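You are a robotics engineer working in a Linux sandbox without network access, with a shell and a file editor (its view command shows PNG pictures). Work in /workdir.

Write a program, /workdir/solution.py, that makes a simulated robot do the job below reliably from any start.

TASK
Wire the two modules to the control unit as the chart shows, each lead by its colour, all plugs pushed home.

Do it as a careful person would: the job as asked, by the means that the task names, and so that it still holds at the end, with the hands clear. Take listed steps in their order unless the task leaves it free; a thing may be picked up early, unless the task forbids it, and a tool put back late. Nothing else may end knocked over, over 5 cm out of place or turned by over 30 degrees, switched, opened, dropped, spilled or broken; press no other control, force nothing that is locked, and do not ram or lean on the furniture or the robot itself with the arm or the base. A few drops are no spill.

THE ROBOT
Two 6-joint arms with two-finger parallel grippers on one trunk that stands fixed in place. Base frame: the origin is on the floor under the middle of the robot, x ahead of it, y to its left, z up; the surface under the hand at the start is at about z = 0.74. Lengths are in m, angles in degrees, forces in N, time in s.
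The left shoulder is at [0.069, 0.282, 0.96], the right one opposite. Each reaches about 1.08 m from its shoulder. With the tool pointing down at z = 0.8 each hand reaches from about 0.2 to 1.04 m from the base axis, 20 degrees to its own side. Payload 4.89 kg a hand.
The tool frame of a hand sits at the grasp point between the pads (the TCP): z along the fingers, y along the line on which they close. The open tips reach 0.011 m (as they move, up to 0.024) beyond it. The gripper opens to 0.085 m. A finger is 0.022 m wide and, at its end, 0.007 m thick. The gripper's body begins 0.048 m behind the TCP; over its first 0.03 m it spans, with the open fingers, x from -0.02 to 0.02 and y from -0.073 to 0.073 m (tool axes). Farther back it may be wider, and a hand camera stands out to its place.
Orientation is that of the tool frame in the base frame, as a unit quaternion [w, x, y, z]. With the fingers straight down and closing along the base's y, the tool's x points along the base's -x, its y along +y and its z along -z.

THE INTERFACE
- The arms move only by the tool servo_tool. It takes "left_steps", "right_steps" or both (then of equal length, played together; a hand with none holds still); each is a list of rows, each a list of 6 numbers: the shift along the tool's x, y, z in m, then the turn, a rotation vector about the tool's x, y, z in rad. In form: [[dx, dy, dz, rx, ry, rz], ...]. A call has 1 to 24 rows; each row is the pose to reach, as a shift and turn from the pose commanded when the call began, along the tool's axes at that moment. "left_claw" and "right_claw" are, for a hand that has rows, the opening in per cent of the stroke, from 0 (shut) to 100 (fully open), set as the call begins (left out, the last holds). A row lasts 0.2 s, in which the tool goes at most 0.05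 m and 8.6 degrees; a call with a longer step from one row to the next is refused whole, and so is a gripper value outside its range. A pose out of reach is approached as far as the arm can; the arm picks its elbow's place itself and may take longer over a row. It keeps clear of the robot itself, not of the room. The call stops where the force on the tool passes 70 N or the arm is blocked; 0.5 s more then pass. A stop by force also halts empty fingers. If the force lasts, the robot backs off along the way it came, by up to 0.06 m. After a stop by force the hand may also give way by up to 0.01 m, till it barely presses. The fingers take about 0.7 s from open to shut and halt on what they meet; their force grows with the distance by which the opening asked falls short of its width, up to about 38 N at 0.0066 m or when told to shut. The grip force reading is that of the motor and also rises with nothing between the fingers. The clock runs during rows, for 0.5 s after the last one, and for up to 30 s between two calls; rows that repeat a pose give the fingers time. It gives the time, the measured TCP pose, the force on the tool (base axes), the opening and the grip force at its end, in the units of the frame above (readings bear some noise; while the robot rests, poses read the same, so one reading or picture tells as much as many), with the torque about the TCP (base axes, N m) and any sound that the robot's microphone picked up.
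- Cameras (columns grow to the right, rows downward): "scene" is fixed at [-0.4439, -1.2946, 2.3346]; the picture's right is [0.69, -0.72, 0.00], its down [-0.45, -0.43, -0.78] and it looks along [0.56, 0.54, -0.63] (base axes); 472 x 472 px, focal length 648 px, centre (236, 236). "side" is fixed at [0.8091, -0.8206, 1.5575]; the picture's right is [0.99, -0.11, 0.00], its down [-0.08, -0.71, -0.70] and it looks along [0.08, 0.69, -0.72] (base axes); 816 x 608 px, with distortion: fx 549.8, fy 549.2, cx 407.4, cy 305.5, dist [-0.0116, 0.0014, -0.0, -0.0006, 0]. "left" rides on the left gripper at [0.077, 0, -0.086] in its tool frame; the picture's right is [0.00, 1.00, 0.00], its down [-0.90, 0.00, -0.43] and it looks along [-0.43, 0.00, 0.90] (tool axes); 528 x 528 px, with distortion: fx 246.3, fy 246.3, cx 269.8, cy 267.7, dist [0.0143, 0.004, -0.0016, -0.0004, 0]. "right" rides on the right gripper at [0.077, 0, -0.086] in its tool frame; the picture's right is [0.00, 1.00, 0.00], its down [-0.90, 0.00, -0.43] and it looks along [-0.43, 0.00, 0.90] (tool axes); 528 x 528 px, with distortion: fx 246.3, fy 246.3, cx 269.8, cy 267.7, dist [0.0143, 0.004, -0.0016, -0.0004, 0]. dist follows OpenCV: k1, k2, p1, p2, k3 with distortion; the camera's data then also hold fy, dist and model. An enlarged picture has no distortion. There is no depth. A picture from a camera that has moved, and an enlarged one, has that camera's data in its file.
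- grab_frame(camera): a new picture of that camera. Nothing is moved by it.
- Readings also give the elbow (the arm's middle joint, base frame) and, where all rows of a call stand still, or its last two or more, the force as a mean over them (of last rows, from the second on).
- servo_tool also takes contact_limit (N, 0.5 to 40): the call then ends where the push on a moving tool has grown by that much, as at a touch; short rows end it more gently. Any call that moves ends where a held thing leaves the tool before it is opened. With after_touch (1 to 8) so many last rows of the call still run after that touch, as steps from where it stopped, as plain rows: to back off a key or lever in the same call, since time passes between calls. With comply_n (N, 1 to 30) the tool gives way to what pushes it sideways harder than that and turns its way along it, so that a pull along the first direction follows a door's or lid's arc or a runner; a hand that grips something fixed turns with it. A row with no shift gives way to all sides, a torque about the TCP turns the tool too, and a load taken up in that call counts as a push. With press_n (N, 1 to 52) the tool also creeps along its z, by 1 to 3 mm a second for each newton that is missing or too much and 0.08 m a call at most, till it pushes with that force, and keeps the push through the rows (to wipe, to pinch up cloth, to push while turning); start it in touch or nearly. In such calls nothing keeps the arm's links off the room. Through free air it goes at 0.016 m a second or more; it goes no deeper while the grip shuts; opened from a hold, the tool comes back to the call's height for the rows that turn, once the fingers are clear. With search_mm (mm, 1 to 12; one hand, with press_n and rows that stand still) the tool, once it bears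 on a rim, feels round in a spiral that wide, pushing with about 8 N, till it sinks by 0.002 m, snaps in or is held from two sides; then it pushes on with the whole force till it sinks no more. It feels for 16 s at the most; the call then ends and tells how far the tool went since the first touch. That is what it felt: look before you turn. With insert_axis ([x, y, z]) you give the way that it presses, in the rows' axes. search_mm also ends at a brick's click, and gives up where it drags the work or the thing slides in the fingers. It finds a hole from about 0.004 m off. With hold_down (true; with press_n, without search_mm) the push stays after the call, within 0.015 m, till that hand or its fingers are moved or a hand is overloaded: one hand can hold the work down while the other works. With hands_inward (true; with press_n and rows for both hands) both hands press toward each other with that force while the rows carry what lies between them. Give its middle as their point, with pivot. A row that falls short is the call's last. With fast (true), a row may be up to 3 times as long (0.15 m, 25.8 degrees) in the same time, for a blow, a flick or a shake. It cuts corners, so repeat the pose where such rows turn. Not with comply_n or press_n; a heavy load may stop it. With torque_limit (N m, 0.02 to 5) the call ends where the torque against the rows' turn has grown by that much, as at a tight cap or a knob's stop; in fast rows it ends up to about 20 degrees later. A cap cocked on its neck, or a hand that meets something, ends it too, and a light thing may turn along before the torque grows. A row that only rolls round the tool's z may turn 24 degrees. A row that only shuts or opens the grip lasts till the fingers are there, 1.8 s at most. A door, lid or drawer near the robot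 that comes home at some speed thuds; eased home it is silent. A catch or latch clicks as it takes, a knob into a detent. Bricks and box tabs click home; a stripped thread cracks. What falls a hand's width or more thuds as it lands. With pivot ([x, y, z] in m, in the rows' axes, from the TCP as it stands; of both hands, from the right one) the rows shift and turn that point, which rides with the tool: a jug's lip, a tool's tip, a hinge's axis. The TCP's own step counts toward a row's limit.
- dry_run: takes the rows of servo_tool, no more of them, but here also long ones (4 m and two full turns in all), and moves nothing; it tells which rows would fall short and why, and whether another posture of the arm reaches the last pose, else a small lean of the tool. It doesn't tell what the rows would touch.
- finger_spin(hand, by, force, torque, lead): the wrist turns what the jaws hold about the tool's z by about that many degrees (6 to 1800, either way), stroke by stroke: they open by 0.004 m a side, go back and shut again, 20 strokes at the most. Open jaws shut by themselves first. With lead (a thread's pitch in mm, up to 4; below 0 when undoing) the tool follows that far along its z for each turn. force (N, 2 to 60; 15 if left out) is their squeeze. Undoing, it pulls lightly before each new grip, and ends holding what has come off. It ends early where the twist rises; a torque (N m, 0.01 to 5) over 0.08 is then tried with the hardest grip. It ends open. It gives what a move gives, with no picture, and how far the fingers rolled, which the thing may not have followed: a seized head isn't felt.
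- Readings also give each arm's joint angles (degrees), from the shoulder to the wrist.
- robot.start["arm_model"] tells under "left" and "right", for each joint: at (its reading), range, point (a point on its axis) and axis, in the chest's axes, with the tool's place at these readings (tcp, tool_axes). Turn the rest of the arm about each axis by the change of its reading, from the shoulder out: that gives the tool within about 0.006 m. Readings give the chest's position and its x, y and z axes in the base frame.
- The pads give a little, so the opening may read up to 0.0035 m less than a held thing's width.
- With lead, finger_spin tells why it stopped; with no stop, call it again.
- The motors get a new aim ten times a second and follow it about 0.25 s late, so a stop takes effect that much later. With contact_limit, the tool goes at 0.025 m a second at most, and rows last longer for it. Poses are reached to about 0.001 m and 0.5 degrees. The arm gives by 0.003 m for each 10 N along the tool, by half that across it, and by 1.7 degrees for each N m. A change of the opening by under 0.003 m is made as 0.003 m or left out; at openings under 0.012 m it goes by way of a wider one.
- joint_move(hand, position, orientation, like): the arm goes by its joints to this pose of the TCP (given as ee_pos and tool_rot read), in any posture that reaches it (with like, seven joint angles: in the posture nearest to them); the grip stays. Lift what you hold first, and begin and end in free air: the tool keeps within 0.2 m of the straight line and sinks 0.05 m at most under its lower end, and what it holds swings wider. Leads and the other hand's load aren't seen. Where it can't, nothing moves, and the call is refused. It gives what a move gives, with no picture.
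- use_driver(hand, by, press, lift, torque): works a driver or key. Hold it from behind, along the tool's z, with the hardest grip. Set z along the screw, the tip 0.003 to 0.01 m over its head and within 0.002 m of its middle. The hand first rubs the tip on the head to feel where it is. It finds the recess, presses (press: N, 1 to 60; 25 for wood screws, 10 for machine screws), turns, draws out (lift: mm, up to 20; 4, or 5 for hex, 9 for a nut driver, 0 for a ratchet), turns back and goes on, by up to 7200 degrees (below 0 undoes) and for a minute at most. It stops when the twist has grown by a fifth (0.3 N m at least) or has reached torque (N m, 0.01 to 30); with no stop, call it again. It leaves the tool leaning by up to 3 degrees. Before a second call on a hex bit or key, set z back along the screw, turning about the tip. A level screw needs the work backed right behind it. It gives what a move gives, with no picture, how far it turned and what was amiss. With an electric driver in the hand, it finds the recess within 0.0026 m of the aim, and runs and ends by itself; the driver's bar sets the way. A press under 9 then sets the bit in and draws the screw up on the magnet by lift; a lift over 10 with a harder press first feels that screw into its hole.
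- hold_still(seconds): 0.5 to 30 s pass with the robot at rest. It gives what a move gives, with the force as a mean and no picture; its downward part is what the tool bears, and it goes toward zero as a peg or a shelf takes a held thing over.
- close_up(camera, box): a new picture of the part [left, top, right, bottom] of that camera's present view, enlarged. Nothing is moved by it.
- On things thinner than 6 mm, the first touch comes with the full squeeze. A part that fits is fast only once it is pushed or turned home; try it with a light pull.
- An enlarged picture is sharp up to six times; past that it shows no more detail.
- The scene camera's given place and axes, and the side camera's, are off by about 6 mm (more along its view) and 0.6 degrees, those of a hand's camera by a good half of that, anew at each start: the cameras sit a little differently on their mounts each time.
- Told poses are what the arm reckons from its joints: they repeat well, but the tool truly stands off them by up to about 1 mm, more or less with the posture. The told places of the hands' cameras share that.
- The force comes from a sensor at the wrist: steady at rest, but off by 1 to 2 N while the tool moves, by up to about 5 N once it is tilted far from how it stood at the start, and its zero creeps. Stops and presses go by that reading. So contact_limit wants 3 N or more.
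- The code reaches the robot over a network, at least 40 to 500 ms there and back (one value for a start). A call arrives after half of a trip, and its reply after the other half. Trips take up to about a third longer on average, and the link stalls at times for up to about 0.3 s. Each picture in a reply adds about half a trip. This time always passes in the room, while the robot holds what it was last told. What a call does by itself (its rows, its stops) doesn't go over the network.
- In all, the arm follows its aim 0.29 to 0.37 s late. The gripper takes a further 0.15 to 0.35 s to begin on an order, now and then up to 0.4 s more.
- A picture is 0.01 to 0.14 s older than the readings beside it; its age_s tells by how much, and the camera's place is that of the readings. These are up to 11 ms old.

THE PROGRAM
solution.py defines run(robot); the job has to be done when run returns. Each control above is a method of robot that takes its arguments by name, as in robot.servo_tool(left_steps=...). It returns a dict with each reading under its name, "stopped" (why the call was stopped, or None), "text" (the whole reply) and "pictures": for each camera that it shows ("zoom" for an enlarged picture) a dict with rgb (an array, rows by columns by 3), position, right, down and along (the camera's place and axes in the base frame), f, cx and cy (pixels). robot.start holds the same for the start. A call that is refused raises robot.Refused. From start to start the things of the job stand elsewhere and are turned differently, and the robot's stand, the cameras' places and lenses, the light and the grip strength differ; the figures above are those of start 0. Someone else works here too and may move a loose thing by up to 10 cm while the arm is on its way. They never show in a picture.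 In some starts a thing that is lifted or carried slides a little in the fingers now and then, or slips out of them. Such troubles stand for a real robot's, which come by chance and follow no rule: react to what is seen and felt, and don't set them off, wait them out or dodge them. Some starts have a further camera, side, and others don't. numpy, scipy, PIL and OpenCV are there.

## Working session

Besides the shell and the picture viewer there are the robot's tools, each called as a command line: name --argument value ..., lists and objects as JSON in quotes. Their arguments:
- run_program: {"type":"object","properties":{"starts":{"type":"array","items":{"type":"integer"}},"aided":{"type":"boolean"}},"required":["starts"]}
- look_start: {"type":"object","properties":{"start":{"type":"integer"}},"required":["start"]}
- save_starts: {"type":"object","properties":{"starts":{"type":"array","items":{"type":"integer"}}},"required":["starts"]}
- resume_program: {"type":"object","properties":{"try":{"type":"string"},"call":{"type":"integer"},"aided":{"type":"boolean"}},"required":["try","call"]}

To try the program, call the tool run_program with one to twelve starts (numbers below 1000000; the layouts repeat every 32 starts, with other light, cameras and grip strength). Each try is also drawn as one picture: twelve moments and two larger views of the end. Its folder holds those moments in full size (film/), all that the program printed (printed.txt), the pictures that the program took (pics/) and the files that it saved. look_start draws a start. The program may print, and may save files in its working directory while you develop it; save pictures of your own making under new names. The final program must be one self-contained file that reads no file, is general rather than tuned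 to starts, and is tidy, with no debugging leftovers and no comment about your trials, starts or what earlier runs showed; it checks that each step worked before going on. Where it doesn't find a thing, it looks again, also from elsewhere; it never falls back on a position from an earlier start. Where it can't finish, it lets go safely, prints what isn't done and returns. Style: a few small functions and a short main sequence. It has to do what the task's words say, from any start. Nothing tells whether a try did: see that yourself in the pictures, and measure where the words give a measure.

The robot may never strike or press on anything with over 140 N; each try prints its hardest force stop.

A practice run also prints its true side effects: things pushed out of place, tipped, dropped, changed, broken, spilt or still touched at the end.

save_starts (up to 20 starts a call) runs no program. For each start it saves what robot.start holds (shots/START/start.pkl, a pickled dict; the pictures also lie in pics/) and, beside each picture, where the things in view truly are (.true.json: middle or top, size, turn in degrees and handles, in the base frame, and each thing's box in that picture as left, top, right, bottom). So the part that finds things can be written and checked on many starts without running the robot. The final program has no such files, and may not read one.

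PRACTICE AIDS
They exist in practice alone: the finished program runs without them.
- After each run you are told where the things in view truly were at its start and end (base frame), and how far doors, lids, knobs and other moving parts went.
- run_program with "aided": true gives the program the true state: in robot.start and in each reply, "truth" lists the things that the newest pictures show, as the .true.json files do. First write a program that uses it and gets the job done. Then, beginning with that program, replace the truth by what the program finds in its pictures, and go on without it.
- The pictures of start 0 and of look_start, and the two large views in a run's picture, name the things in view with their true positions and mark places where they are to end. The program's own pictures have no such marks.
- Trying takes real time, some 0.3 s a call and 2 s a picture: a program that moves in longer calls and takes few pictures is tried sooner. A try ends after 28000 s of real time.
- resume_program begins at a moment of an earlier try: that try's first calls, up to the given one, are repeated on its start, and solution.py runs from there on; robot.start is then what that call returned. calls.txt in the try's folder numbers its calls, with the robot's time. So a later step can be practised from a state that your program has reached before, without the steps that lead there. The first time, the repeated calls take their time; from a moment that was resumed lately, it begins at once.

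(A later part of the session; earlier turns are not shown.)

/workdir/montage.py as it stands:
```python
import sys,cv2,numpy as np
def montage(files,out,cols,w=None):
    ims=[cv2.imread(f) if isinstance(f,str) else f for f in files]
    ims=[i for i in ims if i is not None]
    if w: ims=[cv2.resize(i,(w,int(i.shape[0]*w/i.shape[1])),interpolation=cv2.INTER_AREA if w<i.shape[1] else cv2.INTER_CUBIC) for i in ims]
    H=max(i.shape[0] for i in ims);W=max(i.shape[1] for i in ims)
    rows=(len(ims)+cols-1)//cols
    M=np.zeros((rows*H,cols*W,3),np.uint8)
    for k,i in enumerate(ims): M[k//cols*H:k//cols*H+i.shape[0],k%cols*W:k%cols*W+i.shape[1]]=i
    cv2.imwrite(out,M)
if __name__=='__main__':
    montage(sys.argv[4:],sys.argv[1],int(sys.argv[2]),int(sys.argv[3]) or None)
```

View /workdir/tmp/m.png

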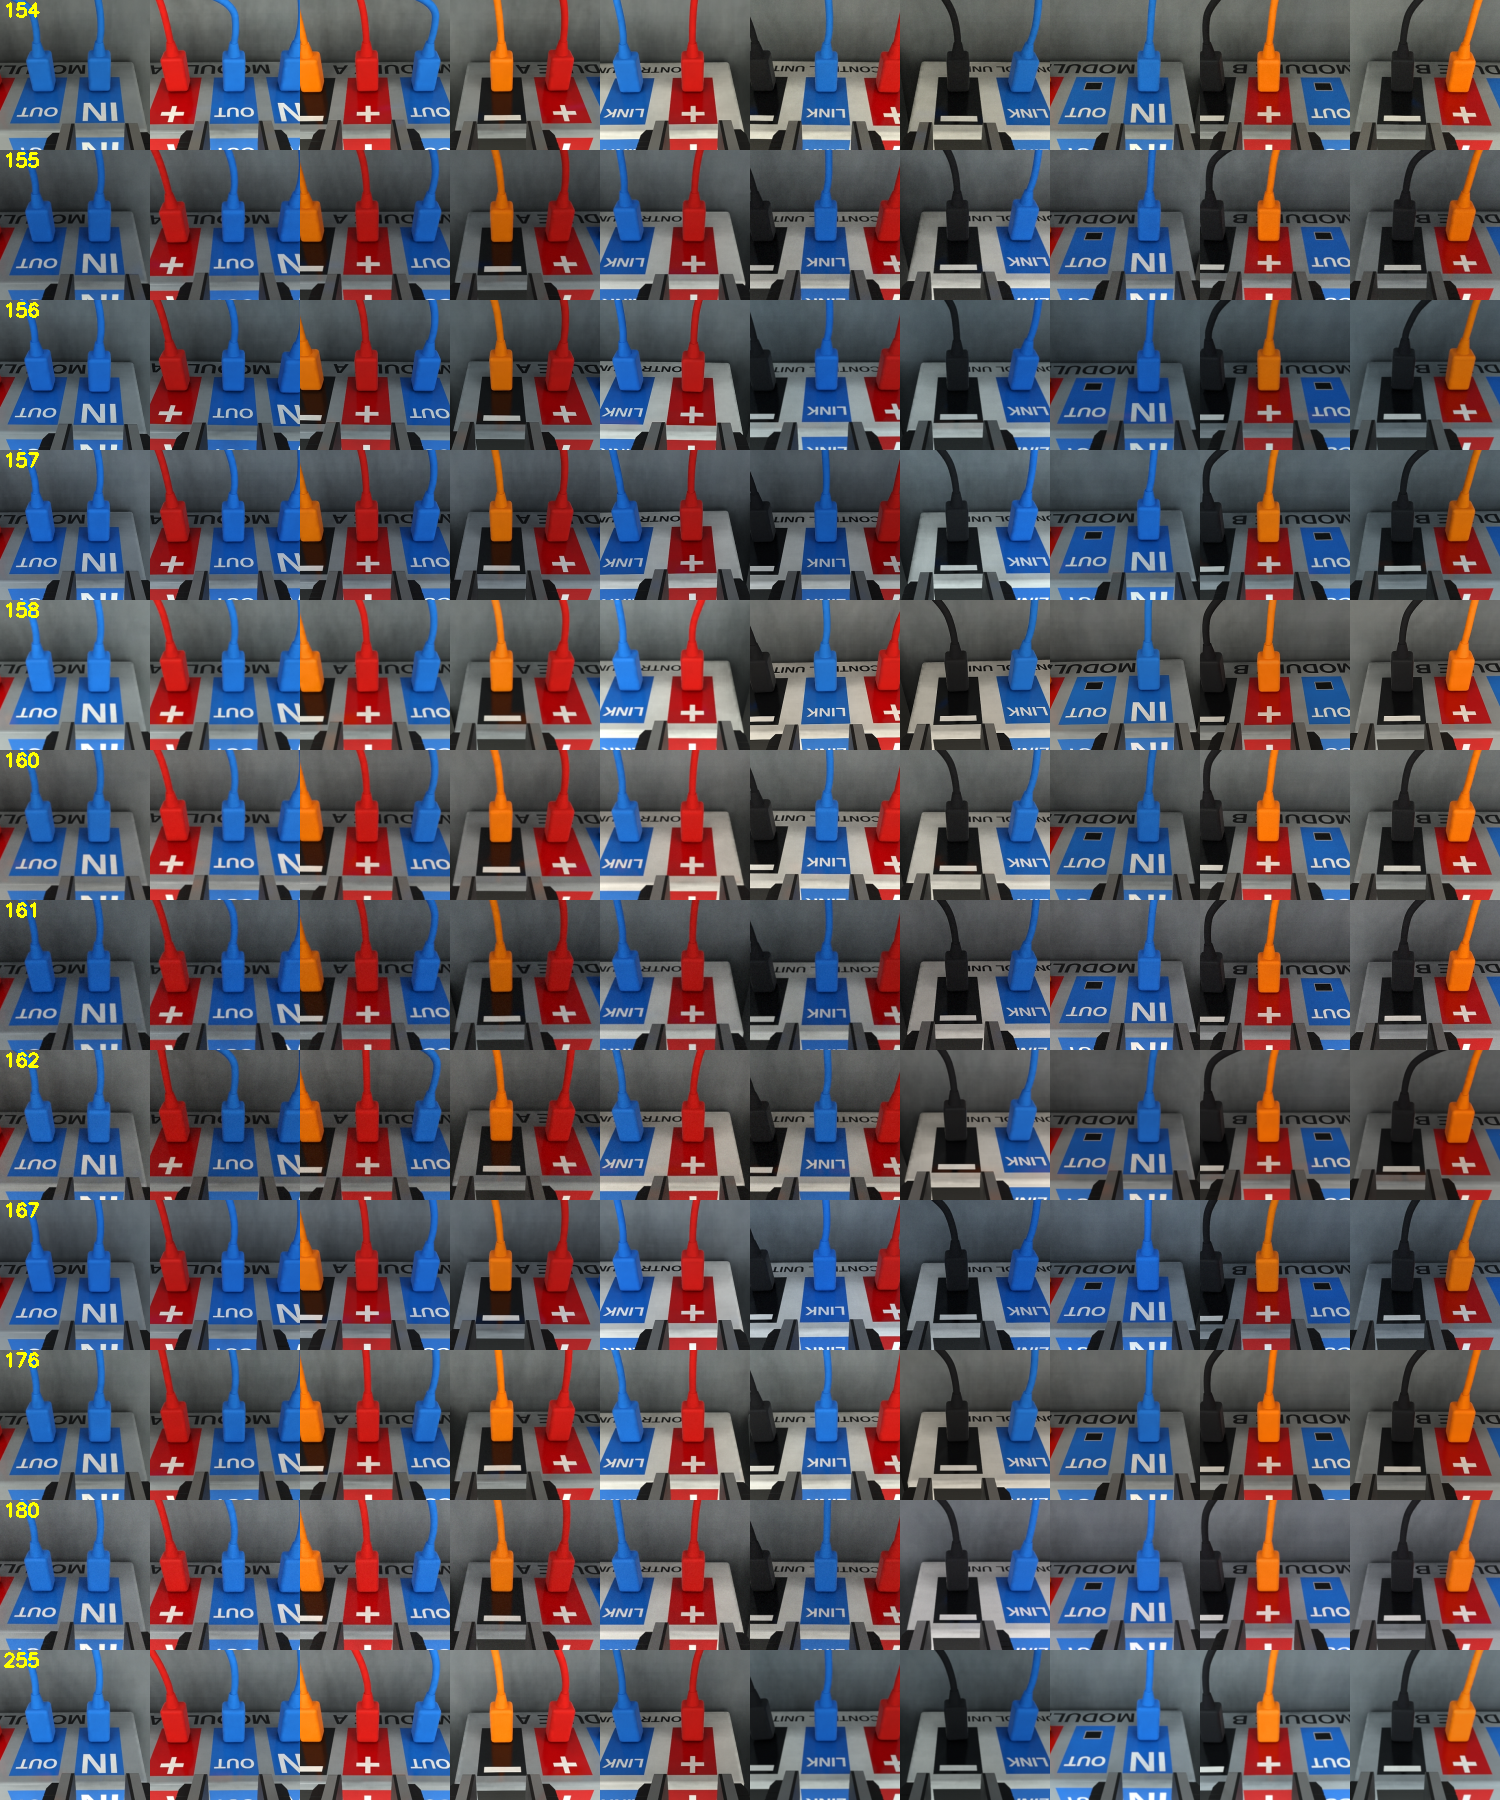

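```bash
cd /workdir; cat tmp/slide.py; python3 tmp/slide.py runs/033_* 2>&1 | tail -15; python3 - <<'E'
import sys,glob,cv2;sys.path.insert(0,'/workdir')
from montage import montage
ims=[]
for r in sorted(glob.glob('runs/033_*')):
    im=cv2.imread(r+'/film.png')[400:600,960:1280]; im=cv2.resize(im[:,60:260],(400,400)); cv2.putText(im,r[-3:],(3,20),0,0.7,(0,255,255),2); ims.append(im)
montage(ims,'/workdir/tmp/m.png',4,400)
E
grep -n "open(\|DEV\|truth\|note(" solution.py; cmp solution.py runs/033_start154/solution.py && echo identical
```

```text
import sys;sys.path.insert(0,'/workdir/tmp')
from off import *
import re,warnings,io,contextlib; warnings.simplefilter('ignore')
from multiprocessing import Pool
def one(run):
  with contextlib.redirect_stdout(io.StringIO()):
    b,view=setup(run); log=open(run+'/log.txt').read(); rows=[]
    order=dict(zip(sorted(int(f[-7:-4]) for f in glob.glob(run+'/calls/*.jpg')),[int(p.split('/')[-1].split('_')[0]) for p in pics(run)]))
    for name in b.boxes:
        for n in re.findall(r'#(\d+)   box %s '%name,log)[::-1][:3]:
            if int(n) not in order: continue
            v=view(order[int(n)]); f=best_of(fit_box(v,name,g) for g in box_guesses(v,name)[:3])
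            if f[1]>0.35:
                T=inverse(b.boxes[name])@f[0]; d=apply(T,[0.1,0,0])-[0.1,0,0]
                rows.append((round(1000*np.linalg.norm(d[:2])),round(heading(T)),run[5:],name,round(1000*b.boxes[name][0,3]))); break
    return rows
if __name__=='__main__':
    rows=sum(Pool(2).map(one,sorted(sum([glob.glob(a) for a in sys.argv[1:]],[]))),[])
    print(len(rows)); print(sorted(rows)[::-1][:10]); print([r for r in sorted(rows,key=lambda r:-abs(r[1]))[:6]])
    print(np.percentile([r[0] for r in rows],[50,75,90,97]))
FileNotFoundError: [Errno 2] No such file or directory: 'runs/033_start154/log.txt'
"""

The above exception was the direct cause of the following exception:

Traceback (most recent call last):
  File "/workdir/tmp/slide.py", line 18, in <module>
    rows=sum(Pool(2).map(one,sorted(sum([glob.glob(a) for a in sys.argv[1:]],[]))),[])
             ~~~~~~~~~~~^^^^^^^^^^^^^^^^^^^^^^^^^^^^^^^^^^^^^^^^^^^^^^^^^^^^^^^^^^
FileNotFoundError: [Errno 2] No such file or directory: 'runs/033_start154/log.txt'
identical
```

View /workdir/tmp/m.png

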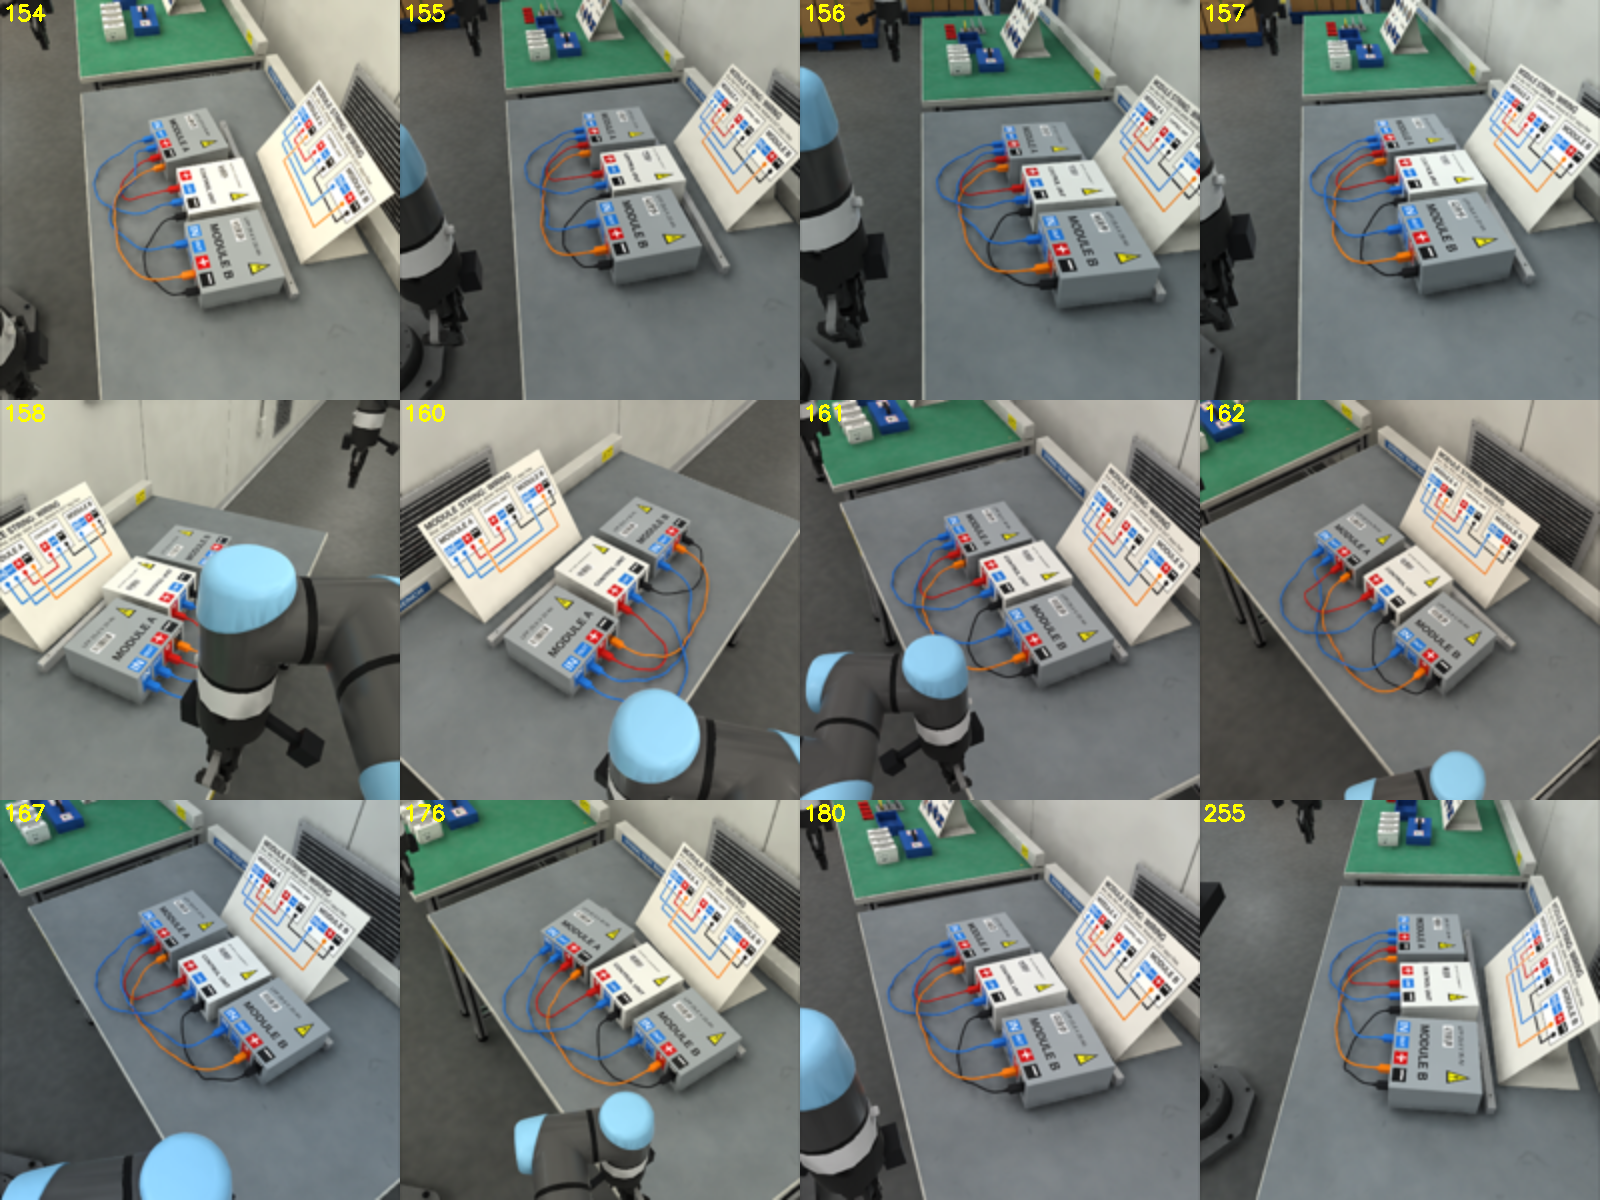

